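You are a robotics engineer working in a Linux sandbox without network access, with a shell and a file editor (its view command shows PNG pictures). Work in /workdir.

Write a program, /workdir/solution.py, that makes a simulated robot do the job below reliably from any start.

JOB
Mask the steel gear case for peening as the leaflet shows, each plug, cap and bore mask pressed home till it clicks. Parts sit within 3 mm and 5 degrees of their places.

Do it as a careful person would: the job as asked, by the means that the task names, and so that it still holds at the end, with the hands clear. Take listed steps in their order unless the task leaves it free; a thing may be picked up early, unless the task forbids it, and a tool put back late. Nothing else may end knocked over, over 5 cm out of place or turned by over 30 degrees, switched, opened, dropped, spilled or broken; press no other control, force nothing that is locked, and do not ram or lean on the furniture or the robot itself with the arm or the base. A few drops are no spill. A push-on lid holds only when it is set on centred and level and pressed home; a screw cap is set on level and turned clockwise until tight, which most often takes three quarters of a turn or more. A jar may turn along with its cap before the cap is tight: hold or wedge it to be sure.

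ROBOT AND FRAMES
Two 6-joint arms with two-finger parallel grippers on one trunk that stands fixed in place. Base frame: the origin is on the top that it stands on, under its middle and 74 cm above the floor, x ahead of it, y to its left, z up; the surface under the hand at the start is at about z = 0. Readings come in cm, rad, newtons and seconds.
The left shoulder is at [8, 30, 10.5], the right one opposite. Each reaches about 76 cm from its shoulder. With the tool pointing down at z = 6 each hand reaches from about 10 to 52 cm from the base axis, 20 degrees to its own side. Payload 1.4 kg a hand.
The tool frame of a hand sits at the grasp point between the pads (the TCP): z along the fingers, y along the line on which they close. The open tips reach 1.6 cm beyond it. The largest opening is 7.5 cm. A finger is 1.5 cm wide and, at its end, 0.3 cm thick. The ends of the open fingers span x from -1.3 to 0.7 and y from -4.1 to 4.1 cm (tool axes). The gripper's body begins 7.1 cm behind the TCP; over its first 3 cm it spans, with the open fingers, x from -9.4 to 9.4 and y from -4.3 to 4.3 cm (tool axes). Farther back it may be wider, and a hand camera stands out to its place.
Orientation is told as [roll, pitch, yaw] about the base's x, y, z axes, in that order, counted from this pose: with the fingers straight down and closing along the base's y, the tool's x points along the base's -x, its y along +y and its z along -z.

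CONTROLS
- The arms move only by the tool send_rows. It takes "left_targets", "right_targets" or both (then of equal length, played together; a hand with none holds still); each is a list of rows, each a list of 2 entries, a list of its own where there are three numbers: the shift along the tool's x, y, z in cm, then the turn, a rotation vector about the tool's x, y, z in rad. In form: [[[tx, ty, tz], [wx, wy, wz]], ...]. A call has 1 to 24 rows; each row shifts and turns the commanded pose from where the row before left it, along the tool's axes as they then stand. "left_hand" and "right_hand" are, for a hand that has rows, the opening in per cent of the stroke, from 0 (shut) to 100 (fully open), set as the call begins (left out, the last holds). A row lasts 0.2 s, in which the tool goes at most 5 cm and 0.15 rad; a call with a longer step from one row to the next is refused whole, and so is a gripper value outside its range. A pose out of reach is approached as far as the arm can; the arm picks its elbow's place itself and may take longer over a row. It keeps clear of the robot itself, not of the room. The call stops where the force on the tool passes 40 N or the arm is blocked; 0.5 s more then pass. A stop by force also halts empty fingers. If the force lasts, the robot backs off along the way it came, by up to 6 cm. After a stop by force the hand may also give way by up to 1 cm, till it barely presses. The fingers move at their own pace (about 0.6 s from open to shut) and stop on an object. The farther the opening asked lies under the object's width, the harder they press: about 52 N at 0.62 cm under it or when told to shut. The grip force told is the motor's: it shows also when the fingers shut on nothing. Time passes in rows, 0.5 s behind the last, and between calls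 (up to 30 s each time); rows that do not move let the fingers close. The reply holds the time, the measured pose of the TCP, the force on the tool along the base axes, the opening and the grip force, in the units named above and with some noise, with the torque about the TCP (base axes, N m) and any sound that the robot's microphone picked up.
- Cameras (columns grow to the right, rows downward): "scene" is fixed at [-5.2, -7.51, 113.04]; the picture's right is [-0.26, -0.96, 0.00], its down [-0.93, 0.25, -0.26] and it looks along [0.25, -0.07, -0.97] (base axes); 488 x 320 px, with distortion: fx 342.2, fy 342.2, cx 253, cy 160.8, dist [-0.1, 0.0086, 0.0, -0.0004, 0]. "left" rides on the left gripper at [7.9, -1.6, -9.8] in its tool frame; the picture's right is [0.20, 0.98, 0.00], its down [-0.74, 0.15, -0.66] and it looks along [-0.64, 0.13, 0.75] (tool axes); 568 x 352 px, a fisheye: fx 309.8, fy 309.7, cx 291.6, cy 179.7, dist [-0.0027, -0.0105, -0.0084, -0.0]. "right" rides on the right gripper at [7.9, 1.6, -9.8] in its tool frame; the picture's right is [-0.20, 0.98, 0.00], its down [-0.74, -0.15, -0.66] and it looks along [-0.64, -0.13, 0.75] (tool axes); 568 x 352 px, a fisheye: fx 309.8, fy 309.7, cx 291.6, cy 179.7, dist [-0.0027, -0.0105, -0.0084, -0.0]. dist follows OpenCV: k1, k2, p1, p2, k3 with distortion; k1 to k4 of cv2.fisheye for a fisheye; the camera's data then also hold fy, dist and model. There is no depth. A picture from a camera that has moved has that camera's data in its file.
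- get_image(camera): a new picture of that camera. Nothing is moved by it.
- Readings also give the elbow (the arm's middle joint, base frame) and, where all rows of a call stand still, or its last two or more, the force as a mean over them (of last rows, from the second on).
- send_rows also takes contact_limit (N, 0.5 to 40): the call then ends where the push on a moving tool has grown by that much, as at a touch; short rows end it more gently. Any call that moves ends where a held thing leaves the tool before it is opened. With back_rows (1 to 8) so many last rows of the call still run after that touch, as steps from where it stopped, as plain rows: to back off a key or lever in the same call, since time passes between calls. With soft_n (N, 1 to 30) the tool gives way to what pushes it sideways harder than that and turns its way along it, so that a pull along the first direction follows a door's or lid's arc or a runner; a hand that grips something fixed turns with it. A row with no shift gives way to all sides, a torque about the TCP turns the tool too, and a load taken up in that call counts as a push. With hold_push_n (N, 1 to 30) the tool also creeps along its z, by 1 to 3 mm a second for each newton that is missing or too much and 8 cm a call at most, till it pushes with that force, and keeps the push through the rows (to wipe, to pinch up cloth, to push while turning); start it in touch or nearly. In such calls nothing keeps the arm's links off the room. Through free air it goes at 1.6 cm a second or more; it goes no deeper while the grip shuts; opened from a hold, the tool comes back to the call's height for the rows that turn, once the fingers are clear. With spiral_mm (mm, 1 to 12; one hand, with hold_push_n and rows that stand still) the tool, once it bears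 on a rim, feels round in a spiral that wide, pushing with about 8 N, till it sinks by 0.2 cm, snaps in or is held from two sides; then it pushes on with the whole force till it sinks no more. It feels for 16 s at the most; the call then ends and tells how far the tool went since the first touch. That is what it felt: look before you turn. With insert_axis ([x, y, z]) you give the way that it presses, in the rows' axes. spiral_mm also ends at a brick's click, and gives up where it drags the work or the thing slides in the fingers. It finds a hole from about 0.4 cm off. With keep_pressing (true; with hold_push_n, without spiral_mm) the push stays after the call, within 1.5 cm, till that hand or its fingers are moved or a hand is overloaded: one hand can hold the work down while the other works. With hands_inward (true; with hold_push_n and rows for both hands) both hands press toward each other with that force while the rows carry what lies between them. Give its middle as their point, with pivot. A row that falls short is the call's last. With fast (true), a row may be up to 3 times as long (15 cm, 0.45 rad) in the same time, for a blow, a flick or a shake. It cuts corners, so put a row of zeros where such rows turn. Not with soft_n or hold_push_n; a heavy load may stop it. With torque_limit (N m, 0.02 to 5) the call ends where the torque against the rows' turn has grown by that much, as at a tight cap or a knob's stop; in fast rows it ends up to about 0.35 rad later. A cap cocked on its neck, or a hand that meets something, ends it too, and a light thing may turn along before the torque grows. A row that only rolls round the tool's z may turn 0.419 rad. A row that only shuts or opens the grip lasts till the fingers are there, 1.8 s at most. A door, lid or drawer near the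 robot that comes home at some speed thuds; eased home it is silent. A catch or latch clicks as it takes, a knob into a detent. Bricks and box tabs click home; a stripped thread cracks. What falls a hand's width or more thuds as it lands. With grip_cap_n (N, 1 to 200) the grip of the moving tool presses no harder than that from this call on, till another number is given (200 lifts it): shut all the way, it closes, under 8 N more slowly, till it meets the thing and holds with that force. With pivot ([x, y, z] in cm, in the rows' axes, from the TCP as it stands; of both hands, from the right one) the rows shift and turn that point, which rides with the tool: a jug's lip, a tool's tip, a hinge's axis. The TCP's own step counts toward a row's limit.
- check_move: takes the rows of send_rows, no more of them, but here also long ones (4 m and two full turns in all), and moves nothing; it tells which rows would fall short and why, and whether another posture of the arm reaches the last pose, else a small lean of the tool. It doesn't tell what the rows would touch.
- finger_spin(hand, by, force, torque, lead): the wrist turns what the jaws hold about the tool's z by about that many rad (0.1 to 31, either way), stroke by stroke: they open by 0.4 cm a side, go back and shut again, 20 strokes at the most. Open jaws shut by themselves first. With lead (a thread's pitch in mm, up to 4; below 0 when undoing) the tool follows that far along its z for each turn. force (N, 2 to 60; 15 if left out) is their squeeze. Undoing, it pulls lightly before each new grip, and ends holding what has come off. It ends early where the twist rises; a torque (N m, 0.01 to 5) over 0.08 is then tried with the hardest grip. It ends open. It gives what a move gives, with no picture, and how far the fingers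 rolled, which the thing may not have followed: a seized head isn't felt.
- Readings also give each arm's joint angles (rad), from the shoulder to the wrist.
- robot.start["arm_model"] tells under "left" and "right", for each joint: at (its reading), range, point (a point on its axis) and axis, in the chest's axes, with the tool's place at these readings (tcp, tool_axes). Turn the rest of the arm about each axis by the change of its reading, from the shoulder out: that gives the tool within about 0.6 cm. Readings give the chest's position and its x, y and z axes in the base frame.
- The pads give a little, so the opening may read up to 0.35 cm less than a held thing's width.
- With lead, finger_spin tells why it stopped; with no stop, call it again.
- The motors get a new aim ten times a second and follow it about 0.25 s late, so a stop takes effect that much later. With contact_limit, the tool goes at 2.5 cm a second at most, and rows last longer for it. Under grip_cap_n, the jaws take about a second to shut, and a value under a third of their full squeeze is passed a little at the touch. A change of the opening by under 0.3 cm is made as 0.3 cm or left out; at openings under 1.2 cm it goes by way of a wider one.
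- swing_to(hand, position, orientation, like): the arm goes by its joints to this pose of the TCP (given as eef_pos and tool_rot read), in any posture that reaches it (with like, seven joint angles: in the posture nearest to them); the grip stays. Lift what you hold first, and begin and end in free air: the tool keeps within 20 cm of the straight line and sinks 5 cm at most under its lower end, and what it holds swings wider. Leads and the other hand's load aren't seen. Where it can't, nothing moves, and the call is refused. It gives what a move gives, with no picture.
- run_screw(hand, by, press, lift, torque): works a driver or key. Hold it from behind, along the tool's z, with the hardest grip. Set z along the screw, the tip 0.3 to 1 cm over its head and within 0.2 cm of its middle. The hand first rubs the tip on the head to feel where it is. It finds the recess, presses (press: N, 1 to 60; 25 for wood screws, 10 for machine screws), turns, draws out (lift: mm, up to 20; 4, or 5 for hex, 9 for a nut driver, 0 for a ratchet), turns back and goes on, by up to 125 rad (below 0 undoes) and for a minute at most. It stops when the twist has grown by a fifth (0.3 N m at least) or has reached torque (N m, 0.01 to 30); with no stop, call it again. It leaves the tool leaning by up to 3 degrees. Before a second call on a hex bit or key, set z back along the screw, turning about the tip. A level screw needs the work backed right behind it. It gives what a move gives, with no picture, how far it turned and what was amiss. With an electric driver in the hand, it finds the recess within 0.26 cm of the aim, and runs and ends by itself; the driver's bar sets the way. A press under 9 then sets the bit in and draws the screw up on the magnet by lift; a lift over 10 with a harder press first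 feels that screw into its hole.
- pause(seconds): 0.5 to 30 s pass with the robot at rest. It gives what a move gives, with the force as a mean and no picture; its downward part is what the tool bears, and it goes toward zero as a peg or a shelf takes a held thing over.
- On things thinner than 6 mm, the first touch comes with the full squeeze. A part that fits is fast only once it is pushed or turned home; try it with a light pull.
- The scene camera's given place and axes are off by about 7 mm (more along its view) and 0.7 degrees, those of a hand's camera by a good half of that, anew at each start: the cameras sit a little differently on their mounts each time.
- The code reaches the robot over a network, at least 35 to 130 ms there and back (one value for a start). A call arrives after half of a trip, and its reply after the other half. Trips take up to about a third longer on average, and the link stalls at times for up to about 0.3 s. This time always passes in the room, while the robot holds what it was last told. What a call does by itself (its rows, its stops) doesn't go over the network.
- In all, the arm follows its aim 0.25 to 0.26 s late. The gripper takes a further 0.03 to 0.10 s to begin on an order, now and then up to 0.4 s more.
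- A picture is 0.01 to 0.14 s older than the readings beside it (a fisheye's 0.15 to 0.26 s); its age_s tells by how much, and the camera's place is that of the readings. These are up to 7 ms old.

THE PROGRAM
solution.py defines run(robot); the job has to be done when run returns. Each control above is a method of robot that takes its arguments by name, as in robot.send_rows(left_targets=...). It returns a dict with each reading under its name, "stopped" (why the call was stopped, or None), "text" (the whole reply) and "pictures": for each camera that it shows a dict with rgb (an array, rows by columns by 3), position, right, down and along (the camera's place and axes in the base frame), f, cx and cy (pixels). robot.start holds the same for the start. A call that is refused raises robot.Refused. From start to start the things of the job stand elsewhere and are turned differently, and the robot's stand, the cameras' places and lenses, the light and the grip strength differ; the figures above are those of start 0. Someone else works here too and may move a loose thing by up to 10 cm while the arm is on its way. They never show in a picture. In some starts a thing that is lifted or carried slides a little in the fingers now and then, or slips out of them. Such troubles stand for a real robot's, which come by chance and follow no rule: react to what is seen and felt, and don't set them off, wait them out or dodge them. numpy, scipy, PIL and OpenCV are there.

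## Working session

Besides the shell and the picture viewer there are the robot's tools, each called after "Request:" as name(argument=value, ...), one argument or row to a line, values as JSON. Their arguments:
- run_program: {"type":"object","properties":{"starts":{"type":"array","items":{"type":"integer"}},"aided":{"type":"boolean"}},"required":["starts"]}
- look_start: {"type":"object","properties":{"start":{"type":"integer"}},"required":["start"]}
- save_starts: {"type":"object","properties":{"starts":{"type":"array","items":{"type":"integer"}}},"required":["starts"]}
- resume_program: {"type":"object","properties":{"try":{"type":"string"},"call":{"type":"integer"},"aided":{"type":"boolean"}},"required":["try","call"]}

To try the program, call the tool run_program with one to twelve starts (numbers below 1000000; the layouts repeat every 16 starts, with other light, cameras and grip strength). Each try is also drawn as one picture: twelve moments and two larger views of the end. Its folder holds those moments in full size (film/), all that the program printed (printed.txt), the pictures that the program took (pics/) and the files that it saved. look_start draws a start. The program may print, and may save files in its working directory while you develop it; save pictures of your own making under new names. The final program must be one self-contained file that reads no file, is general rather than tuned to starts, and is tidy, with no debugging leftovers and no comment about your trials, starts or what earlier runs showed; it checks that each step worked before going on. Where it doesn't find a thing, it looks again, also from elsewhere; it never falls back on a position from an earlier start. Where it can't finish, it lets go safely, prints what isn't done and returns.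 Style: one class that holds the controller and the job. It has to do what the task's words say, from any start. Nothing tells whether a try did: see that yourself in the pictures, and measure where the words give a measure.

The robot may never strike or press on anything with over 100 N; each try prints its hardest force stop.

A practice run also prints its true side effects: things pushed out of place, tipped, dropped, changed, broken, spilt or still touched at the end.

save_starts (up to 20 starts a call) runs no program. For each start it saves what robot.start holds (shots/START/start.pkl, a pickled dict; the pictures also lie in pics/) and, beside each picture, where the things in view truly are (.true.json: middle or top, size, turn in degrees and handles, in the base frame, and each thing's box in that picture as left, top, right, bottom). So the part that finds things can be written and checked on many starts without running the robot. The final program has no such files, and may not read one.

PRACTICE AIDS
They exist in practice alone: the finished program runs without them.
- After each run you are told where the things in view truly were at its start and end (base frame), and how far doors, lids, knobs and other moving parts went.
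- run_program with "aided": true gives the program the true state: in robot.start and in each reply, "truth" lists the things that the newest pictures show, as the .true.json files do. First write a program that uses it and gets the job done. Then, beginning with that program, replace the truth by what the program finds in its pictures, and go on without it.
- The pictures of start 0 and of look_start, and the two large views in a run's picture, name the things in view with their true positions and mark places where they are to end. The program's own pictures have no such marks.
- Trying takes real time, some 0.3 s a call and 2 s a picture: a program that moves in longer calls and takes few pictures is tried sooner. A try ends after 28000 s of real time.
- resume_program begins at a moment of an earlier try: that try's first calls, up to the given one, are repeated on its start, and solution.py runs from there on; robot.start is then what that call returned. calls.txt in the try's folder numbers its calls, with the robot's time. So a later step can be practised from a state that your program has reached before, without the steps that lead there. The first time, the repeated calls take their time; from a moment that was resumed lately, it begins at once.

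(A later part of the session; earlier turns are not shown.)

```bash
cd /workdir && sed -n 1,520p src/e_job.py
```

```text
# ---------------------------------------------------------------- the controller and the job

STILL = [[0.0, 0.0, 0.0], [0.0, 0.0, 0.0]]
PARKED = {hand: np.array([0.7 * side, -0.35, 2.1, 1.3, 0.0, 0.0]) for hand, side in SIDE.items()}
STANDOFF = 3.5
# How a hand that has passed a part on gets clear of the other one.
RETREAT = pose([-3.5, 0, -2.5])
# Farther out the arm is less exact, and a part is first brought nearer in a grip that forgives more.
EASY_REACH = 44
# The foot is aimed from so far over its seat, and then sent so far into it, which the soft arm turns into a light push.
HOVER, DIP = 0.8, 1.6
# The parts are of rubber, and keep their shape only in a light grip.
LIGHT_GRIP, FULL_GRIP = 12, 200
# Where to aim beside a seat's middle, try after try: along and across the way that the camera looks.
SEARCH = [(0, 0), (0, 0), (0, 0), (0.1, 0), (-0.1, 0), (0, 0.09), (0, -0.09)]
# How a part may have moved in the fingers: its slide toward the tips, its tilt, and the doubt about that tilt.
SLIPS = [(0, 0, 0.02), (0.4, 0, 0.02), (0.8, 0, 0.02), (0, 0, 0.2), (0, -0.3, 0.2), (0, 0.3, 0.2)]
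# A dying wobble frees a joint of its friction, and leaves it at its aim.
WOBBLE = 3 * np.sin(np.arange(1, 17) * np.pi / 2) * np.linspace(15 / 16, 0, 16)
SWING, SHOULDER, PITCH, SWAY = np.eye(6)[[0, 1, 3, 4]]
# Three circles of the wrist, which help a part over the rim of its seat.
CIRCLES = np.tile(ring(7), (3, 1))[:, :2] * np.sin(np.linspace(0.15, np.pi, 21))[:, None]
ROCKING = CIRCLES @ [0.035 * PITCH, 0.05 * SWAY]
# An arm's errors: six joint offsets, four sags, its camera's shift and turn, its foot's shift (y, z) and tilt (x, y).
USUAL_ERRORS = np.r_[np.zeros(6), 0.007, 0.0035, 0.021, 0.028, np.zeros(9), -0.014]
ERROR_SPREAD = np.r_[[0.035] * 6, 0.005, 0.007, 0.009, 0.008, [0.5] * 3, [0.008] * 3, 0.2, 0.1, 0.0045, 0.008]


def rows_through(tools):
    return [[step[:3].tolist(), step[3:].tolist()] for step in step_between(tools[:-1], tools[1:])]


def ranked(scores, most=40):
    """The indices of the best scores, best first, without those that are ruled out."""
    return [index for index in np.argsort(-scores)[:most] if scores[index] > -np.inf]


class Masker:
    """Finds the case and the parts, turns each part upright and presses it home.

    A step that does not work raises RuntimeError; the job then puts down what it holds and tries again.
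    """

    def __init__(self, robot):
        self.robot = robot
        self.now = robot.start
        self.random = np.random.default_rng(0)
        self.lens = {hand: make_view(robot.start["pictures"][hand]) for hand in SIDE}
        self.told_mount = {hand: np.linalg.inv(self.read_pose(hand)) @ self.lens[hand].told for hand in SIDE}
        self.errors = {hand: USUAL_ERRORS for hand in SIDE}
        self.slack = {hand: np.zeros(6) for hand in SIDE}
        self.held = {hand: None for hand in SIDE}
        self.finger_fits = {}
        self.case_fits = []
        self.case = self.case_from_above = None
        self.filled = set()
        self.parts = []
        self.votes = np.zeros(GRID.shape[:2])
        self.meetings = {}
        self.clicked = False
        self.stuck = 0
        self.last_trouble = None
        self.map_bench()

    # ------------------------------------------------------------ readings

    def read_pose(self, hand):
        axes = Rotation.from_euler("xyz", self.now[hand + "_tool_rot"]).as_matrix() @ DOWN
        return pose(self.now[hand + "_eef_pos"], axes)

    def joints(self, hand):
        return joints_for(SIDE[hand], self.read_pose(hand))

    def gap(self, hand):
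        return self.now[hand + "_finger_gap"]

    def tool_at(self, hand, joints, errors=None):
        """Where the tool truly is at these readings of the joints."""
        errors = self.errors[hand] if errors is None else errors
        true = joints + joint_error(SIDE[hand], joints, errors)
        return arm_foot(SIDE[hand], errors) @ arm_shape(SIDE[hand], true)[0]

    def tool(self, hand):
        return self.tool_at(hand, self.joints(hand))

    def true_joints(self, hand, tool):
        return joints_for(SIDE[hand], np.linalg.inv(arm_foot(SIDE[hand], self.errors[hand])) @ tool)

    def joints_to(self, hand, tool):
        """The readings of the joints at which the tool truly has this pose."""
        true = joints = self.true_joints(hand, tool)
        for _ in range(2):
            joints = true - joint_error(SIDE[hand], joints, self.errors[hand])
        return joints

    def room(self, hand, tools):
        """How far the arm is from a joint's stop or the post between the arms; below zero where it is out of reach."""
        true = self.true_joints(hand, tools)
        joints = true - joint_error(SIDE[hand], true, self.errors[hand])
        _, shoulder, _, wrist = arm_shape(SIDE[hand], true)
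        post = np.min([np.linalg.norm((shoulder + share * (wrist - shoulder))[..., :2], axis=-1)
                       for share in (0.6, 0.8, 1.0)], 0)
        return np.min([(joints - JOINT_LOW).min(-1), (JOINT_HIGH - joints).min(-1), true[..., 2] - JOINT_LOW[2],
                       (post - 6.5) / 20], 0)

    def allowed(self, hand, tool):
        """Whether the robot, which keeps clear of itself, lets a hand take this pose once the other one is parked."""
        way = arm_shape(SIDE[hand], np.linspace(self.joints(hand), self.joints_to(hand, tool), 4))[0]
        question = {hand + "_targets": rows_through(way)}
        answer = self.robot.check_move(**question)["text"]
        if "other arm" in answer:
            self.park(OTHER[hand])
            answer = self.robot.check_move(**question)["text"]
        return "no clear posture" not in answer

    def mount(self, hand, errors=None):
        return self.told_mount[hand] @ nudge((self.errors[hand] if errors is None else errors)[10:16])

    # ------------------------------------------------------------ free space

    def map_bench(self):
        """Takes all that is not known to be bare wood as standing there: low, or rising away from the robot."""
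        taken = self.votes <= 0
        if self.case is not None:
            taken &= ~self.on_case(GRID, 1.0)
        taken = cv2.morphologyEx(taken.astype(np.uint8), cv2.MORPH_OPEN, np.ones((9, 9), np.uint8))
        far = cv2.morphologyEx(taken * (GRID[..., 0] > 42), cv2.MORPH_CLOSE, np.ones((25, 25), np.uint8))
        far = cv2.morphologyEx(far, cv2.MORPH_OPEN, np.ones((33, 33), np.uint8))
        self.inward = CELL * cv2.distanceTransform(grown(taken, 1), cv2.DIST_L2, 5)
        self.tall = np.minimum(1.5 * CELL * np.cumsum(grown(far, 4), axis=0), 28)
        raise_disc(self.tall, np.zeros(3), 4.8, 100)
        for side in SIDE.values():
            raise_disc(self.tall, np.array([6.0, 30.0 * side, 0]), 4.5, 14)

    def on_case(self, points, margin):
        return (np.abs((points - self.case[:3, 3]) @ self.case[:3, :2]) < np.array(PLATE[:2]) + margin).all(-1)

    def heights(self, without=None, doubt=0.0):
        """How high things stand on each cell of the bench: for the fingers, and more roughly for the rest of a hand.

        With doubt, loose things are taken to end so many cm short of where they show.
        """
        heights = np.maximum(self.tall, 1.6 * (self.inward > doubt))
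        if self.case is None:
            return np.dstack([np.maximum(heights, CASE_TOP)] * 2)
        heights = np.maximum(heights, PLATE[2] * self.on_case(GRID, 0.1))
        for index, (kind, _, _) in enumerate(SEATS):
            seat, part = seat_place(self.case, index), PARTS[kind]
            raise_disc(heights, seat[:3, 3], BOSSES[kind][0] + 0.1, BOSS_TOP)
            top = seat[2, 3] + part.length if index in self.filled else BOSSES[kind][2]
            raise_disc(heights, seat[:3, 3], part.head + 0.2, top)
        for other in self.parts:
            if other is not without and doubt < 1:
                part = PARTS[other.kind]
                raise_disc(heights, other.spot, max(part.radius, 1.3) - doubt, other.spot[2] + 0.8)
                if part.lying is None:
                    raise_disc(heights, other.spot, 1.5, part.length)
        return np.dstack([heights, np.maximum(heights, CASE_TOP * self.on_case(GRID, 0.5))])

    @staticmethod
    def clearance(heights, tools, points):
        """How far the lowest of these points of the hand stays above what stands under it."""
        spots, rough = carry(tools, points), (points[:, 2] < -6).astype(int)
        return (spots[..., 2] - heights[cells(spots) + (rough,)]).min(-1)

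    def load_points(self, hand):
        held = self.held[hand]
        points = hand_points(self.gap(hand))
        return points if held is None else np.vstack([points, carry(held.grip, part_points(held.kind))])

    def apart(self, hand, tools):
        """The distance between this hand at these poses and the other hand where it is."""
        other = carry(self.tool(OTHER[hand]), self.load_points(OTHER[hand]))
        return cKDTree(other).query(carry(tools, self.load_points(hand)))[0].min(-1)

    # ------------------------------------------------------------ moving

    def call(self, control, **arguments):
        """Runs a control of the robot, and takes note of what clicks home, pops out or slips from a hand."""
        self.now = getattr(self.robot, control)(**arguments)
        heard = str(self.now.get("heard"))
        self.clicked = "pop" not in heard and (self.clicked or "snap" in heard or "click" in heard)
        if "pop" in heard and self.filled:
            tips = np.array([along(self.tool(hand), TIP) for hand in SIDE])
            self.unseat(min(range(len(SEATS)),
                            key=lambda seat: np.linalg.norm(tips - seat_place(self.case, seat)[:3, 3], axis=1).min()))
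        for hand, held in self.held.items():
            if held and self.gap(hand) < 0.25:
                self.held[hand] = None
                self.parts.append(loose_part(held.kind, self.tool(hand)[:3, 3] * [1, 1, 0] + UP * 0.8, 0.5))
                raise RuntimeError(f"the {NAMES[held.kind]} slipped out of the {hand} hand")
        return self.now

    def unseat(self, seat):
        """Takes the part of a seat as lying loose in it."""
        if seat in self.filled:
            self.filled.remove(seat)
            kind, place = SEATS[seat][0], shifted(seat_place(self.case, seat), UP * 0.15)
            self.parts.append(loose_part(kind, middle(place, kind), 1.5, place))

    def jog(self, hand, changes, **options):
        """Changes the aims of an arm's joints, row by row; returns why it was stopped, if it was."""
        aims = arm_shape(SIDE[hand], self.joints(hand) + self.slack[hand] + np.vstack([np.zeros(6), changes]))[0]
        rows = rows_through(aims)
        for first in range(0, len(rows), 24):
            stopped = self.call("send_rows", **{hand + "_targets": rows[first:first + 24]}, **options)["stopped"]
            if stopped:
                self.slack[hand] = np.zeros(6)
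                return stopped
        return None

    def follow(self, hand, path, **options):
        """Runs the arm through joint readings that lie close together, leading each joint by its friction."""
        start = self.joints(hand)
        aims = path + JOINT_FRICTION * np.clip((path[-1] - np.vstack([start, path])[-2]) / 0.0015, -1, 1)
        stopped = self.jog(hand, aims - start - self.slack[hand], **options)
        if not stopped:
            self.note_slack(hand, start, aims[-1])
        return stopped

    def note_slack(self, hand, start, aim):
        """Keeps track of how far each joint's aim lies ahead of it within its friction."""
        moved = self.joints(hand) - start
        within = np.clip(aim - self.joints(hand), -JOINT_FRICTION, JOINT_FRICTION)
        self.slack[hand] = np.where(np.abs(moved) > 0.002, np.sign(moved) * JOINT_FRICTION, within)

    def glide(self, hand, goal, pace=1.5, **options):
        """Moves the tool in a straight line, by about pace cm a row; returns why it was stopped, if it was."""
        start = self.tool(hand)
        step = step_between(start, goal)
        count = int(max(np.linalg.norm(step[:3]) / pace, np.linalg.norm(step[3:]) / 0.09)) + 1
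        shares = np.arange(1, count + 1)[:, None] / count
        return self.follow(hand, self.joints_to(hand, start @ nudge(shares * step)), **options)

    def settle(self, hand, goal, point, within, tries=3):
        """Moves up to a pose and corrects till a point that rides with the tool is within so much of its place."""
        for _ in range(tries):
            miss = (carry(self.tool(hand), [point]) - carry(goal, [point]))[0] @ goal[:3, :3]
            if np.linalg.norm(miss / within) < 1:
                return
            if self.glide(hand, goal):
                raise RuntimeError(f"the {hand} hand met something")

    def withdraw(self, hand, goal):
        """Moves away from the work, also where the first move only takes a push off or is cut short."""
        for _ in range(3):
            if np.linalg.norm(self.tool(hand)[:3, 3] - goal[:3, 3]) > 1:
                self.glide(hand, goal)

    def ease(self, hand):
        """Takes the push off a hand, by aiming the arm at where it is."""
        self.swing(hand, self.joints(hand))

    def swing(self, hand, joints):
        start, goal = self.joints(hand), arm_shape(SIDE[hand], joints)[0]
        angles = Rotation.from_matrix(goal[:3, :3] @ DOWN).as_euler("xyz").tolist()
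        try:
            stopped = self.call("swing_to", hand=hand, position=goal[:3, 3].tolist(), orientation=angles)["stopped"]
            self.note_slack(hand, start, joints)
        except self.robot.Refused:
            count = int(np.abs(joints - start).sum() / 0.1) + 1
            stopped = self.follow(hand, np.linspace(start, joints, count + 1)[1:])
        if stopped or np.linalg.norm(self.read_pose(hand)[:3, 3] - goal[:3, 3]) > 2.5:
            raise RuntimeError(f"the {hand} arm did not get through: {stopped}")

    def travel(self, hand, goal, alone=True):
        """Takes the tool to a pose by the first route that keeps clear of the bench and of the other hand."""
        if alone:
            self.park(OTHER[hand])
        start, end = self.joints(hand), self.joints_to(hand, goal)
        routes = [[]] + [route for lift in np.outer((0.2, 0.45), [0, -1, 0, 0, 0, 0])
                         for route in ([start + lift], [end + lift], [start + lift, end + lift])]
        tucked = [np.r_[joints[0], PARKED[hand][1:5], joints[5]] for joints in (start, end)]
        routes += [tucked[:1], tucked[1:], tucked]
        detours = self.random.normal((start + end) / 2 - 0.3 * SHOULDER, [0.3, 0.3, 0.3, 0.3, 0.3, 0.8], (40, 6))
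        routes += [[joints] for joints in np.clip(detours, JOINT_LOW + 0.1, JOINT_HIGH - 0.1)]
        heights, points, best = self.heights(), self.load_points(hand), (-np.inf,)
        for route in routes:
            stops = [start] + route + [end]
            path = np.vstack([np.linspace(*leg, 30) for leg in zip(stops, stops[1:])])
            if np.abs(joints_for(SIDE[hand], arm_shape(SIDE[hand], path)[0]) - path).max() > 0.01:
                continue  # The wrist would pass over the shoulder.
            tools, spare = self.tool_at(hand, path), np.inf
            for space, wanted in ((self.clearance(heights, tools, points), 2.5), (self.apart(hand, tools), 5.0)):
                way = np.linalg.norm(tools[:, None, :3, 3] - tools[[0, -1], :3, 3], axis=-1)
                spare = min(spare, (space - np.minimum(wanted, (space[[0, -1]] - 0.5 + 0.1 * way).min(1))).min())
            if spare > best[0]:
                best = (spare, stops)
            if spare >= 0:
                break
        if best[0] < -1.5:
            raise RuntimeError(f"no free way for the {hand} hand")
        for before, stop in zip(best[1], best[1][1:]):
            for joints in np.linspace(before, stop, int(abs(stop[0] - before[0]) / 1.5) + 2)[1:]:
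                self.swing(hand, joints)

    def park(self, hand, swing=0.0):
        joints = PARKED[hand] + swing * SWING
        if np.abs(self.joints(hand) - joints).max() > 0.15:
            self.travel(hand, self.tool_at(hand, joints), alone=False)

    def set_gap(self, hand, gap):
        if abs(self.gap(hand) - gap) > 0.2:
            self.call("send_rows", **{hand + "_targets": [STILL], hand + "_hand": float(100 * gap / STROKE)})

    def squeeze(self, hand, force):
        self.call("send_rows", **{hand + "_targets": [STILL] * 4, hand + "_hand": 0}, grip_cap_n=force)

    def shut(self, hand, kind, place, use):
        """Grips a part that is in this pose, for one of the uses that grips() names."""
        self.squeeze(hand, LIGHT_GRIP)
        if self.gap(hand) < 0.25:
            raise RuntimeError(f"the {hand} hand shut on nothing")
        grip = centred(np.linalg.inv(self.tool(hand)) @ place, kind)
        self.held[hand] = SimpleNamespace(kind=kind, grip=grip, taken=grip, use=use, tries=0)
        if self.squash(hand) > {"fit": 1.15, "pass": 1.3, "move": np.inf}[use]:
            self.release(hand)
            raise RuntimeError(f"the {hand} hand caught the {NAMES[kind]} askew")

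    def squash(self, hand):
        """The width of the held part between the fingers, as a share of its own."""
        held = self.held[hand]
        radius = PARTS[held.kind].head if held.use == "fit" else PARTS[held.kind].foot
        return (self.gap(hand) + PAD_GIVE) / (2 * radius)

    def release(self, hand, least=0.0):
        self.held[hand] = None
        self.set_gap(hand, max(self.gap(hand) + 1.3, least))

    # ------------------------------------------------------------ looking

    def look(self, camera):
        self.call("pause", seconds=0.5)
        view = make_view(self.robot.get_image(camera=camera)["pictures"][camera])
        view.camera, view.readings = camera, {hand: (self.joints(hand), self.gap(hand)) for hand in SIDE}
        add_colours(view)
        return self.place_camera(view)

    def place_camera(self, view):
        """Gives a picture its camera's true pose, as far as known, and the pixels that the robot itself fills."""
        view.hands = [(self.tool_at(hand, joints), gap) for hand, (joints, gap) in view.readings.items()]
        view.pose, blocked = view.told, np.zeros(view.rgb.shape[:2], np.uint8)
        if view.camera in SIDE:
            joints, gap = view.readings[view.camera]
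            view.tool = self.tool_at(view.camera, joints)
            view.pose = view.tool @ self.mount(view.camera)
            blocked = blocked_by_hand(view, view.tool, gap)
        view.blocked = grown(blocked, 2) > 0
        return view

    def shows(self, hand, tools, points):
        """Which points of the bench a hand's camera shows from each of these poses, and from how far."""
        lens, cameras = self.lens[hand], tools @ self.mount(hand)
        lens.pose = self.mount(hand)
        free = grown(blocked_by_hand(lens, np.eye(4), self.gap(hand)), 8) == 0
        seen = carry(np.linalg.inv(cameras), points)
        spots = pixels(lens, seen)
        column, row = np.moveaxis(np.clip(spots, 0, np.array(free.shape[::-1]) - 1).astype(int), -1, 0)
        return inside(lens, spots, 14) & free[row, column], np.linalg.norm(seen, axis=-1)

    def lookouts(self, hand):
        """A fresh set of poses high over the bench that this arm reaches."""
        low, high = np.array([[-1.7, -0.7, 1.0, -0.6, -0.7, -1.8], [1.7, 0.7, 2.7, 1.4, 0.7, 1.8]])
        tools = self.tool_at(hand, self.random.uniform(low, high, (9000, 6)))
        x, y, z = tools[:, :3, 3].T
        tools = tools[(tools[:, 2, 2] < -0.5) & (z > 9) & (z < 28) & (x > 12) & (y * SIDE[hand] > -10) & (abs(y) < 58)]
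        return tools[self.clearance(self.heights(), tools, hand_points(STROKE)) > 4][:700]

    def aim_at(self, hand, point, distance, chance):
        """A pose from which the camera looks down on a point, clear of the fingers; None if there is none."""
        lens = self.lens[hand]
        lens.pose = self.mount(hand)
        sight = rays(lens, lens.centre * [1, 0.45])
        leans = turn(list(product((0, -0.3, 0.3), np.arange(-0.75, 0.76, 0.25), [0])))
        axes = (HEADINGS[:, None] @ DOWN @ leans).reshape(-1, 3, 3)
        tools = pose(point - axes @ (lens.pose[:3, 3] + distance * sight), axes)
        room = self.room(hand, tools)
        fine = (room > 0.05) & (self.clearance(self.heights(), tools, hand_points(self.gap(hand))) > 2.5)
        score = (np.minimum(room, 0.3) - 2 * (axes @ sight)[:, 2] + chance * self.random.random(len(tools))
                 - 0.02 * np.abs(joints_for(SIDE[hand], tools)[:, 3:] - [1.0, 0, 0]).sum(1)
                 + 0.05 * np.minimum(from_body(tools), 10))
        return next((tool for tool in tools[ranked(np.where(fine, score, -np.inf))] if self.allowed(hand, tool)), None)

    # ------------------------------------------------------------ finding the case and the arms' errors

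    def see_fingers(self, view):
        hand, slope = view.camera, {}

        def strength(spots, normals, reach):
            slope.setdefault(reach, slopes(view, min(2.0, 0.5 + 0.15 * reach)))
            return (sample(slope[reach], spots) * normals).sum(-1) / 0.8

        edges = finger_edges(view.readings[hand][1])
        seen = np.linalg.inv(self.mount(hand))
        stiffness = adjoint(seen).T @ np.diag(ERROR_SPREAD[10:16] ** -2.0) @ adjoint(seen)
        fit = fit_edges(view, seen, lambda _: edges, strength, (22, 14, 8, 5, 3, 2, 2), stiffness)
        if fit and fit.share > 0.6 and fit.hits > getattr(self.finger_fits.get(hand), "hits", 0):
            spread = np.linalg.inv(fit.firmness + 0.2 * stiffness) + np.diag([0.03] * 3 + [0.003] * 3) ** 2
            fit.weights = np.linalg.cholesky(np.linalg.inv(spread)).T
            self.finger_fits[hand] = fit
            self.reckon()

    def see_case(self, view, case=None):
        """Fits the case in a hand camera's picture; None if it is not about where it is thought to be."""
        covered = view.blocked.astype(np.uint8)
        for index in self.filled:
            silhouette(view, seat_place(self.case, index), PARTS[SEATS[index][0]].shape, covered)
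        held = self.held[view.camera]
        if held is not None:
            silhouette(view, view.tool @ held.grip, PARTS[held.kind].shape, covered)
        covered = grown(covered, 3)
        edges, strength = case_edges(self.filled), case_strength(view, covered)
        seen = np.linalg.inv(view.pose) @ (self.case if case is None else case)
        stiffness = np.diag(np.array([2.0] * 3 + [0.1] * 3) ** -2)
        for search in (False, True):
            start = search_case(view, seen, self.filled, covered) if search else seen
            fit = fit_edges(view, start, lambda _: edges, strength, (7, 5, 4, 3, 2, 2), stiffness)
            if fit and fit.hits > 80 and fit.share > 0.55:
                return fit
        return None

    def learn(self, view, fit):
        """Adds a sight of the case to those from which the arms' errors are reckoned."""
        spread = adjoint(fit.seen) @ np.linalg.inv(fit.firmness) @ adjoint(fit.seen).T
        spread += np.diag([0.05] * 3 + [0.0025] * 3) ** 2
        self.case_fits.append(SimpleNamespace(
            hand=view.camera, joints=view.readings[view.camera][0], camera=np.linalg.inv(fit.seen),
            weights=np.linalg.cholesky(np.linalg.inv(spread)).T))
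        self.reckon()
        self.place_camera(view)

    def reckon(self):
        """Finds the joint errors, camera mounts and place of the case that best explain all sights so far."""
        start = np.eye(4) if self.case is None else self.case

        def case_at(values):
            return start @ pose([values[-3], values[-2], 0], turn(UP * values[-1]))

        def misses(values):
            found = [values[-3:] / [2.0, 2.0, 0.1]]
            for hand, errors in zip(SIDE, values[:-3].reshape(2, -1)):
                found.append((errors - USUAL_ERRORS) / ERROR_SPREAD)
                mount, fingers = self.mount(hand, errors), self.finger_fits.get(hand)
                if fingers:
                    found.append(fingers.weights @ step_between(fingers.seen, np.linalg.inv(mount)))
                fits = [fit for fit in self.case_fits if fit.hand == hand]
                if fits:
                    joints, cameras, weights = (np.array([getattr(fit, name) for fit in fits])
                                                for name in ("joints", "camera", "weights"))
                    steps = step_between(case_at(values) @ cameras, self.tool_at(hand, joints, errors) @ mount)
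                    found.append((weights @ steps[..., None]).ravel())
            return np.concatenate(found)

        values = least_squares(misses, np.r_[self.errors["left"], self.errors["right"], 0, 0, 0], loss="soft_l1",
                               f_scale=2.0, x_scale=np.r_[ERROR_SPREAD, ERROR_SPREAD, 1, 1, 0.03], max_nfev=25).x
        self.errors = dict(zip(SIDE, values[:-3].reshape(2, -1)))
        if self.case is not None:
            self.case = case_at(values)

    def case_views(self, hand):
        """Poses that show much of the case, each as unlike the ones before it as can be."""
        tools = self.lookouts(hand)
        shown, distance = self.shows(hand, tools, carry(self.case, case_edges()[0][::12]))
        slant = (tools @ self.mount(hand))[:, 2, 3] / distance.mean(1)
        worth = shown.mean(1) * ramp(slant, 0.4, 0.7) * ramp(distance.mean(1), 55, 25)
        joints, novelty = joints_for(SIDE[hand], tools) * [1.5, 2, 2, 1.5, 1.5, 0.6], np.full(len(tools), 2.5)
        while True:
            best = (worth * novelty).argmax()
            novelty = np.minimum(novelty, np.linalg.norm(joints - joints[best], axis=1))
            yield tools[best]

    def find_case(self):
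        """Finds the case in a scene picture, with the arms swung out of the way if they hide it.

        Returns the picture, and how the case has moved since the last time, if it has.
        """
        sights, before = [], self.case_from_above
        for outward in (0.0, -0.7, 0.9):
            for hand, side in SIDE.items():
                self.park(hand, side * outward)
            view = self.look("scene")
            sights.append(find_case_from_above(view, self.filled) + (view,))
            if sights[-1][1] > 1.6:
                break
        case, _, view = max(sights, key=lambda sight: sight[1])
        self.case_from_above = case
        if before is None:
            self.case = case
            return view, None
        if case[:3, 0] @ before[:3, 0] < 0:
            case = self.case_from_above = case @ HALF_TURN
        moved = np.linalg.norm(step_between(before, case) / ([1.0] * 3 + [0.1] * 3)) > 1
        return view, case @ np.linalg.inv(before) if moved else None

    def move_case(self, case):
        """Takes the case to stand here now, and keeps what the earlier sights of it taught about the arms."""
        case = pose(case[:3, 3] * [1, 1, 0], axes_from(UP, case[:3, 0]))
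        for fit in self.case_fits:
            fit.camera = np.linalg.inv(case) @ self.case @ fit.camera
        self.case = case

    def calibrate(self):
        """Looks at the case from several poses of each arm; returns the pictures."""
        for hand in SIDE:
            self.set_gap(hand, STROKE)
        self.case_fits, self.case_from_above = [], None
        views = [self.find_case()[0]]
        for hand in sorted(SIDE, key=lambda hand: -SIDE[hand] * self.case[1, 3]):
            good = 0
            for _, tool in zip(range(12), self.case_views(hand)):
                self.travel(hand, tool)
                views.append(self.look(hand))
                self.see_fingers(views[-1])
                view = self.place_camera(views[-1])
                cases = [self.case] + [self.case @ HALF_TURN] * (not self.case_fits)
                fits = [(fit.hits, k, fit) for k, fit in enumerate(self.see_case(view, case) for case in cases) if fit]
                if fits:
                    self.case = cases[max(fits)[1]]
                    self.learn(view, max(fits)[2])
                    good += 1
```

```bash
cd /workdir && sed -n 520,850p src/e_job.py
```

```text
                    good += 1
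                if good == 5:
                    break
            if good < 3 or hand not in self.finger_fits:
                raise RuntimeError(f"the {hand} camera could not make out the case and the fingers")
        return views

    # ------------------------------------------------------------ finding the parts

    def forget(self, part):
        self.parts = [other for other in self.parts if other is not part]

    def loose_blobs(self, view, kind):
        """The patches of a kind's colour that are not on a seated part and lie on the bench."""
        found = []
        seats = [middle(seat_place(self.case, index), kind) for index in self.filled if SEATS[index][0] == kind]
        for blob in blobs(view, kind):
            sight = rays(view, blob.centre)
            seated = any(np.linalg.norm(np.cross(seat - view.pose[:3, 3], sight)) < 1.0 for seat in seats)
            near = min(reach(hand, blob.spot) for hand in SIDE) < 64
            steel = kind == "white" and self.on_case(on_level(view, blob.centre, np.array([PLATE[2], 4])), 0.5).any()
            if not seated and not steel and near and blob.spot[0] > 0 and sight[2] < -0.45:
                found.append(blob)
        return found

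    def note_bench(self, view):
        """Lets a hand camera's picture vote on which cells are bare wood: the nearer it was taken, the louder."""
        if view.camera not in SIDE:
            return
        distance = np.linalg.norm(GRID - view.pose[:3, 3], axis=-1)
        near = distance < 1.75 * view.pose[2, 3]
        says = 2.0 * view.bare - 1
        says = np.where(view.coloured, near_mean(says, ~(view.coloured | view.blocked)), says) * ~view.blocked
        spots = project(view, GRID[near] + np.array([0, 1.4])[:, None, None] * UP)
        self.votes[near] += (sample(says, spots) * inside(view, spots)).max(0) / distance[near] ** 2

    def note_parts(self, view):
        for kind in ORDER:
            for blob in self.loose_blobs(view, kind):
                around = (grown(blob.mask, 9) > grown(blob.mask, 4)) & ~view.blocked
                bench = (view.wood | (view.light < 0.38))[around].mean() if around.any() else 0
                worth = bench * np.exp(-np.log(blob.size) ** 2) * (0.7 if view.camera in SIDE else 0.28)
                if worth < 0.1 or self.tall[cells(blob.spot)] > 2.5:
                    continue
                known = next((part for part in self.parts if part.kind == kind
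                              and np.linalg.norm(part.spot - blob.spot) < 1.4 + PARTS[kind].radius), None)
                if known:
                    known.spot = np.average([known.spot, blob.spot], 0, [known.worth ** 2, worth ** 2])
                    known.worth += worth * (1 - known.worth)
                else:
                    self.parts.append(loose_part(kind, blob.spot, worth))

    def sweep(self, views=()):
        """Looks the bench over with both hands' cameras, till all within reach has been seen."""
        points = GRID[::8, ::8].reshape(-1, 3)
        far = np.minimum(reach("left", points), reach("right", points))
        wanted = (far > 8) & (far < 60) & (points[:, 0] > 4) & (points[:, 0] < 58) & (abs(points[:, 1] + 15) < 65)
        points, views = points[wanted], [self.place_camera(view) for view in views]

        def covers(hand, tools):
            shown, distance = self.shows(hand, tools, points)
            return shown & (distance < 48) & ((tools @ self.mount(hand))[:, 2, 3, None] > 0.62 * distance)

        unseen = np.ones(len(points))
        for view in views:
            self.note_bench(view)
            if view.camera in SIDE:
                unseen *= 1 - 0.8 * covers(view.camera, view.tool[None])[0]
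        self.map_bench()
        for hand in SIDE:
            self.set_gap(hand, STROKE)
            tools = self.lookouts(hand)
            cover = covers(hand, tools)
            for _ in range(5):
                gain = cover @ (unseen * (points[:, 1] * SIDE[hand] > -6))
                if gain.max() < 20:
                    break
                self.travel(hand, tools[gain.argmax()])
                views.append(self.look(hand))
                self.note_bench(views[-1])
                unseen *= 1 - 0.9 * cover[gain.argmax()]
        self.map_bench()
        for view in views:
            self.note_parts(view)

    def floors_near(self, spot):
        """The heights of the surfaces on which a part that shows here may rest."""
        around = spot + np.vstack([ring(12) * radius for radius in (0.5, 1.5, 2.5)])
        if self.on_case(around, 0).any():
            return (0.0, PLATE[2], BOSS_TOP - 0.8, BOSS_TOP + 0.1)
        return (0.0, 1.6) if self.inward[cells(around)].any() else (0.0,)

    def at_rest(self, view, kind, place):
        """Refines a part's pose by taking it to stand or lie on one of the surfaces there, if it nearly does."""
        tilt, hinge = np.arccos(np.clip(place[2, 2], -1, 1)), None
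        resting = min((0, PARTS[kind].lying or 0, np.pi), key=lambda angle: abs(angle - tilt))
        if abs(resting - tilt) < 0.25:
            place, hinge = tilted(place, kind, resting), UP
        rise = min(np.array(self.floors_near(middle(place, kind))) - underside(place, kind), key=abs)
        if abs(rise) < 0.55:
            place = slid(view, place, middle(place, kind), rise)
        fit = track_part(view, kind, place, (0.4, 0.1, 0.1), 0, hinge=hinge)
        return fit.place if fit else place

    def make_out(self, view, part):
        """Finds the pose of a loose part in a close picture; False if nothing like it shows near its place."""
        kind, fits = part.kind, []
        self.note_bench(view)
        self.map_bench()
        if part.place is not None:
            fit = track_part(view, kind, part.place, (0.4, 0.15, 0.15), 12)
            if fit and fit.share > 0.8:
                fits.append((fit.share, fit))
        near = sorted(self.loose_blobs(view, kind), key=lambda blob: np.linalg.norm(blob.spot - part.spot))
        if not fits and near and np.linalg.norm(near[0].spot - part.spot) < 12:
            for guess in resting_guesses(view, kind, near[0], self.floors_near(near[0].spot))[:4]:
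                fit = track_part(view, kind, guess.place, (0.4, 0.15, 0.12), 6)
                if fit and fit.share > 0.5 + 0.15 * guess.odd * (kind == "white") and guess.match > 0.4:
                    fits.append((fit.share + guess.match - 0.08 * guess.odd, fit))
        if not fits:
            return False
        place = max(fits, key=lambda fit: fit[0])[1].place
        if PARTS[kind].is_cap:
            part.heading = part.heading + place[:3, 2] * cap_evidence(view, kind, place)
            if part.heading @ place[:3, 2] + place[2, 2] < 0:
                place = flipped(place, kind)
        part.place = self.at_rest(view, kind, place)
        part.spot, part.worth = middle(part.place, kind), 1.0
        self.parts = [other for other in self.parts if other is part or other.kind != kind
                      or np.linalg.norm(other.spot - part.spot) > 1.4 + PARTS[kind].radius]
        return True

    def examine(self, part):
        """Takes a close look at a part, with the hand that will likely pick it up."""
        far = {hand: reach(hand, part.spot) for hand in SIDE}
        fitters = self.fitters(part.kind)
        pickers = fitters if PARTS[part.kind].lying is None else [OTHER[hand] for hand in fitters]
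        hands = sorted(SIDE, key=lambda hand: far[hand] - 100 * (hand in pickers and far[hand] < EASY_REACH))
        looks = 0
        for hand, distance in product(hands, (19, 24, 30)):
            tool = self.aim_at(hand, part.spot, distance, 0.5 * (looks + part.fails))
            if tool is None:
                continue
            self.travel(hand, tool)
            if self.make_out(self.look(hand), part):
                return
            looks += 1
            if looks > (part.worth > 0.45):
                break
        self.forget(part)
        raise RuntimeError(f"no {NAMES[part.kind]} where one seemed to be")

    def next_part(self, kind):
        """The part to take next; if none is known, the bench is searched again."""
        def known():
            return [part for part in self.parts if part.kind == kind]

        if not known():
            for hand in SIDE:
                self.park(hand)
            self.note_parts(self.look("scene"))
        if not known():
            self.sweep()
        if not known():
            raise RuntimeError(f"no {NAMES[kind]} in sight")
        return max(known(), key=lambda part: part.worth + (part.place is not None) - 0.7 * part.fails)

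    # ------------------------------------------------------------ handling a part

    def open_seats(self, kind):
        return [index for index, seat in enumerate(SEATS) if seat[0] == kind and index not in self.filled]

    def seat_poses(self, hand, kind, grip):
        """For each open seat and heading: the seat, the tool's pose with the part home, and the joints' room."""
        seats = np.repeat(self.open_seats(kind), len(HEADINGS))
        tools = np.vstack([seat_place(self.case, index) @ pose(axes=HEADINGS) @ np.linalg.inv(grip)
                           for index in self.open_seats(kind)])
        above = shifted(tools, UP * (way_in(kind) + STANDOFF))
        return seats, tools, np.minimum(self.room(hand, tools), self.room(hand, above))

    def fitters(self, kind):
        """The hands that reach an open seat of this kind; those that do so with ease, if there are any."""
        room = {hand: self.seat_poses(hand, kind, head_hold(kind, PARTS[kind].take))[2].max() for hand in SIDE}
        return [hand for hand in SIDE if room[hand] >= min(0.15, max(room.values()))]

    def useful(self, hand, use, fitters):
        return (use == "fit" and hand in fitters) or (use == "pass" and OTHER[hand] in fitters)

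    def chance(self, count, tries=0):
        """What to add to the scores of so many choices, so that a step that keeps failing is done another way."""
        return min(0.15 * tries + 0.05 * max(self.stuck - 7, 0), 0.6) * self.random.random(count)

    def rate_grips(self, hand, part, way, heights):
        """How good it is to take a part in each of the tool poses of one way."""
        tools = way.tools
        room = np.minimum(self.room(hand, tools), self.room(hand, backed(tools, STANDOFF)))
        fine = room > 0.04
        for by in (0, 1.5):
            fine[fine] = self.clearance(heights, backed(tools[fine], by), hand_points(way.gap)) >= 0
        score = np.where(fine, 2 * np.minimum(room, 0.2) - way.cost, -np.inf)
        distance = from_body(tools[fine])
        score[fine] += 0.1 * np.minimum(distance, 8) + 0.5 * np.minimum(distance - 5, 0)
        for count, failed in part.planned.items():
            if count < part.fails:
                score -= 0.4 * np.exp(-((tools - failed)[:, :3, :3] ** 2).sum((1, 2)) / 0.25)
        return score

    def plan_pick(self, part, near=None):
        """The best grip for a part that is free, in reach and allowed; one that leads to its seat, if there is one.

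        With near, the hand that is already over the part, it is a grip for that hand and close to where it is.
        None if there is no grip at all.
        """
        fitters, ways = self.fitters(part.kind), grips(part.kind, part.place)
        for doubt in (0.0, 0.4, 0.8, np.inf):
            heights, plans, scores = self.heights(part, doubt), [], []
            heights -= np.clip(heights[cells(part.spot)][0] - underside(part.place, part.kind), 0, 0.6)
            for hand, way in product([near] if near else SIDE, ways):
                score, useful = self.rate_grips(hand, part, way, heights), self.useful(hand, way.use, fitters)
                easy = part.fails < 2 and (way.use == "fit" or reach(hand, part.spot) < EASY_REACH - 6 * part.fails)
                score += (1.0 if easy else -0.4) if useful else -0.3 * (way.use == "pass")
                change = step_between(self.tool(hand), backed(way.tools, STANDOFF)) / ([3.0] * 3 + [0.5] * 3)
                score -= (0.5 if near else 0.1) * np.minimum(np.linalg.norm(change, axis=1), 1.5)
                scores.append(score if near else score + self.chance(len(score), part.fails))
                plans += [SimpleNamespace(hand=hand, tool=tool, gap=way.gap, use=way.use if useful else "move")
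                          for tool in way.tools]
            for index in ranked(np.concatenate(scores), 60):
                plan = plans[index]
                if all(self.allowed(plan.hand, backed(plan.tool, by)) for by in (-0.3, STANDOFF)):
                    part.planned[part.fails] = plan.tool
                    return plan
        return None

    def shove(self, part):
        """Pushes a part that no grip gets at, as beside a shoulder, a little way with the shut fingers."""
        hand, heights = min(SIDE, key=lambda hand: reach(hand, part.spot)), self.heights(part)
        leans = turn(list(product(np.arange(-0.8, 0.81, 0.2), np.arange(-0.8, 0.81, 0.2), [0])))
        axes = (HEADINGS[::2, None] @ DOWN @ leans).reshape(-1, 1, 3, 3)
        tip = part.spot * [1, 1, 0] + UP * (underside(part.place, part.kind) + 0.5)
        paths = np.array([pose(tip + ring(12) * by - axes @ [MIDDLE, 0, TIP], axes).reshape(-1, 4, 4)
                          for by in (-1.2 - max(PARTS[part.kind].radius, 1.2), 3.5)])
        paths = np.vstack([shifted(paths[:1], UP * STANDOFF), paths])
        paths = paths[:, self.room(hand, paths).min(0) > 0.04]
        paths = paths[:, self.clearance(heights, paths, hand_points(0)).min(0) > 0.1]
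        score = (np.minimum(from_body(paths).min(0), 7.5) - 0.3 * np.abs(reach(hand, along(paths[2], TIP)) - 30)
                 + self.chance(paths.shape[1], part.fails))
        for above, start, end in np.swapaxes(paths, 0, 1)[ranked(score)]:
            if all(self.allowed(hand, tool) for tool in (start, above, end)):
                self.set_gap(hand, 0)
                self.travel(hand, above)
                if not self.glide(hand, start, contact_limit=15):
                    self.glide(hand, end, pace=0.6, contact_limit=15)
                self.withdraw(hand, shifted(self.tool(hand), UP * STANDOFF))
                return

    def approach(self, part):
        """Takes a hand over a part and plans anew from each look, till the plan stays; None if there is no grip."""
        plan = self.plan_pick(part)
        for _ in range(4):
            if plan is None:
                return None
            hand, above = plan.hand, backed(plan.tool, STANDOFF)
            self.set_gap(hand, plan.gap)
            self.travel(hand, above)
            if not self.make_out(self.look(hand), part):
                raise RuntimeError(f"lost sight of a {NAMES[part.kind]}")
            plan = self.plan_pick(part, hand)
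            if plan and np.linalg.norm(step_between(above, backed(plan.tool, STANDOFF)) / ([1.8] * 3 + [0.4] * 3)) < 1:
                return plan
        raise RuntimeError(f"a {NAMES[part.kind]} shows differently in each picture")

    def pick(self, part):
        """Lifts a part, after a last look from just above it."""
        plan = self.approach(part)
        if plan is None:
            self.shove(part)
            raise RuntimeError(f"no way to take a {NAMES[part.kind]} as it lay")
        hand = plan.hand
        place, part.place, part.heading = part.place, None, part.heading / 4
        goal = shifted(plan.tool, -UP * 0.2 * (plan.use == "move"))
        self.set_gap(hand, plan.gap)
        self.glide(hand, backed(goal, 1.6))
        if not self.glide(hand, goal, contact_limit=15) and plan.use != "move":
            self.settle(hand, goal, UP * TIP, np.array([0.12, 0.2, 0.25]), 2)
        if np.linalg.norm((along(self.tool(hand), TIP) - along(plan.tool, TIP)) / [0.6, 0.6, 0.5]) > 1:
            raise RuntimeError(f"the fingers do not get down to a {NAMES[part.kind]}")
        self.shut(hand, part.kind, place, plan.use)
        self.forget(part)
        self.withdraw(hand, shifted(backed(self.tool(hand), 1.5), UP * 2.5))

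    def fetch(self, kind):
        """Finds a part of this kind and picks it up."""
        part = self.next_part(kind)
        try:
            if part.place is None:
                self.examine(part)
            self.pick(part)
        except RuntimeError:
            part.fails, part.place = part.fails + 1, None
            raise

    def plan_rest(self, hand, gap):
        """A free spot for the held part, with it so turned that it can be taken as its seat needs; the tool's pose."""
        held, heights = self.held[hand], self.heights()
        kind, fitters = held.kind, self.fitters(held.kind)
        free = CELL * cv2.distanceTransform(np.uint8(heights[..., 0] == 0), cv2.DIST_L2, 5) - PARTS[kind].radius
        spots = GRID[::8, ::8][(free[::8, ::8] > 1.8) & (GRID[::8, ::8, 0] > 12)]
        spots = spots[(abs(spots[:, 1]) < 45) & (spots[:, 0] < 46)]
        turns = pose(spots[:, None], HEADINGS[::2]).reshape(-1, 4, 4)
        for rest in rests(held.grip, kind):
            tools = turns @ rest @ np.linalg.inv(held.grip)
            room = np.minimum(self.room(hand, tools), self.room(hand, shifted(tools, UP * STANDOFF)))
            fine = (room > 0.04) & (from_body(tools) > 9)
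            fine[fine] = self.clearance(heights, backed(tools[fine], 0.4), hand_points(gap)) > 0
            if not fine.any():
                continue
            places, onward = turns[fine], np.full(fine.sum(), -1.0)
            for picker, way in product(SIDE, grips(kind, rest)):
                if self.useful(picker, way.use, fitters):
                    far = reach(picker, places[:, :3, 3])
                    easy = np.minimum(EASY_REACH - 3 - far, far - 19) / 10
                    for tool in backed(way.tools[way.cost <= way.cost.min()][::6], STANDOFF):
                        limits = self.room(picker, places @ tool), (from_body(places @ tool) - 7) / 20, easy
                        onward = np.maximum(onward, np.min(limits, 0))
            score = (np.minimum(room[fine], 0.15) + np.minimum(onward, 0.3)
                     + 0.04 * np.minimum(free[cells(places[:, :3, 3])], 6)
                     + 0.5 * self.chance(len(places), max(held.tries - 1, 0)))
            for tool in tools[fine][ranked(score, 10)]:
                if self.allowed(hand, tool):
                    return tool
        raise RuntimeError(f"no free spot for a {NAMES[kind]}")
```

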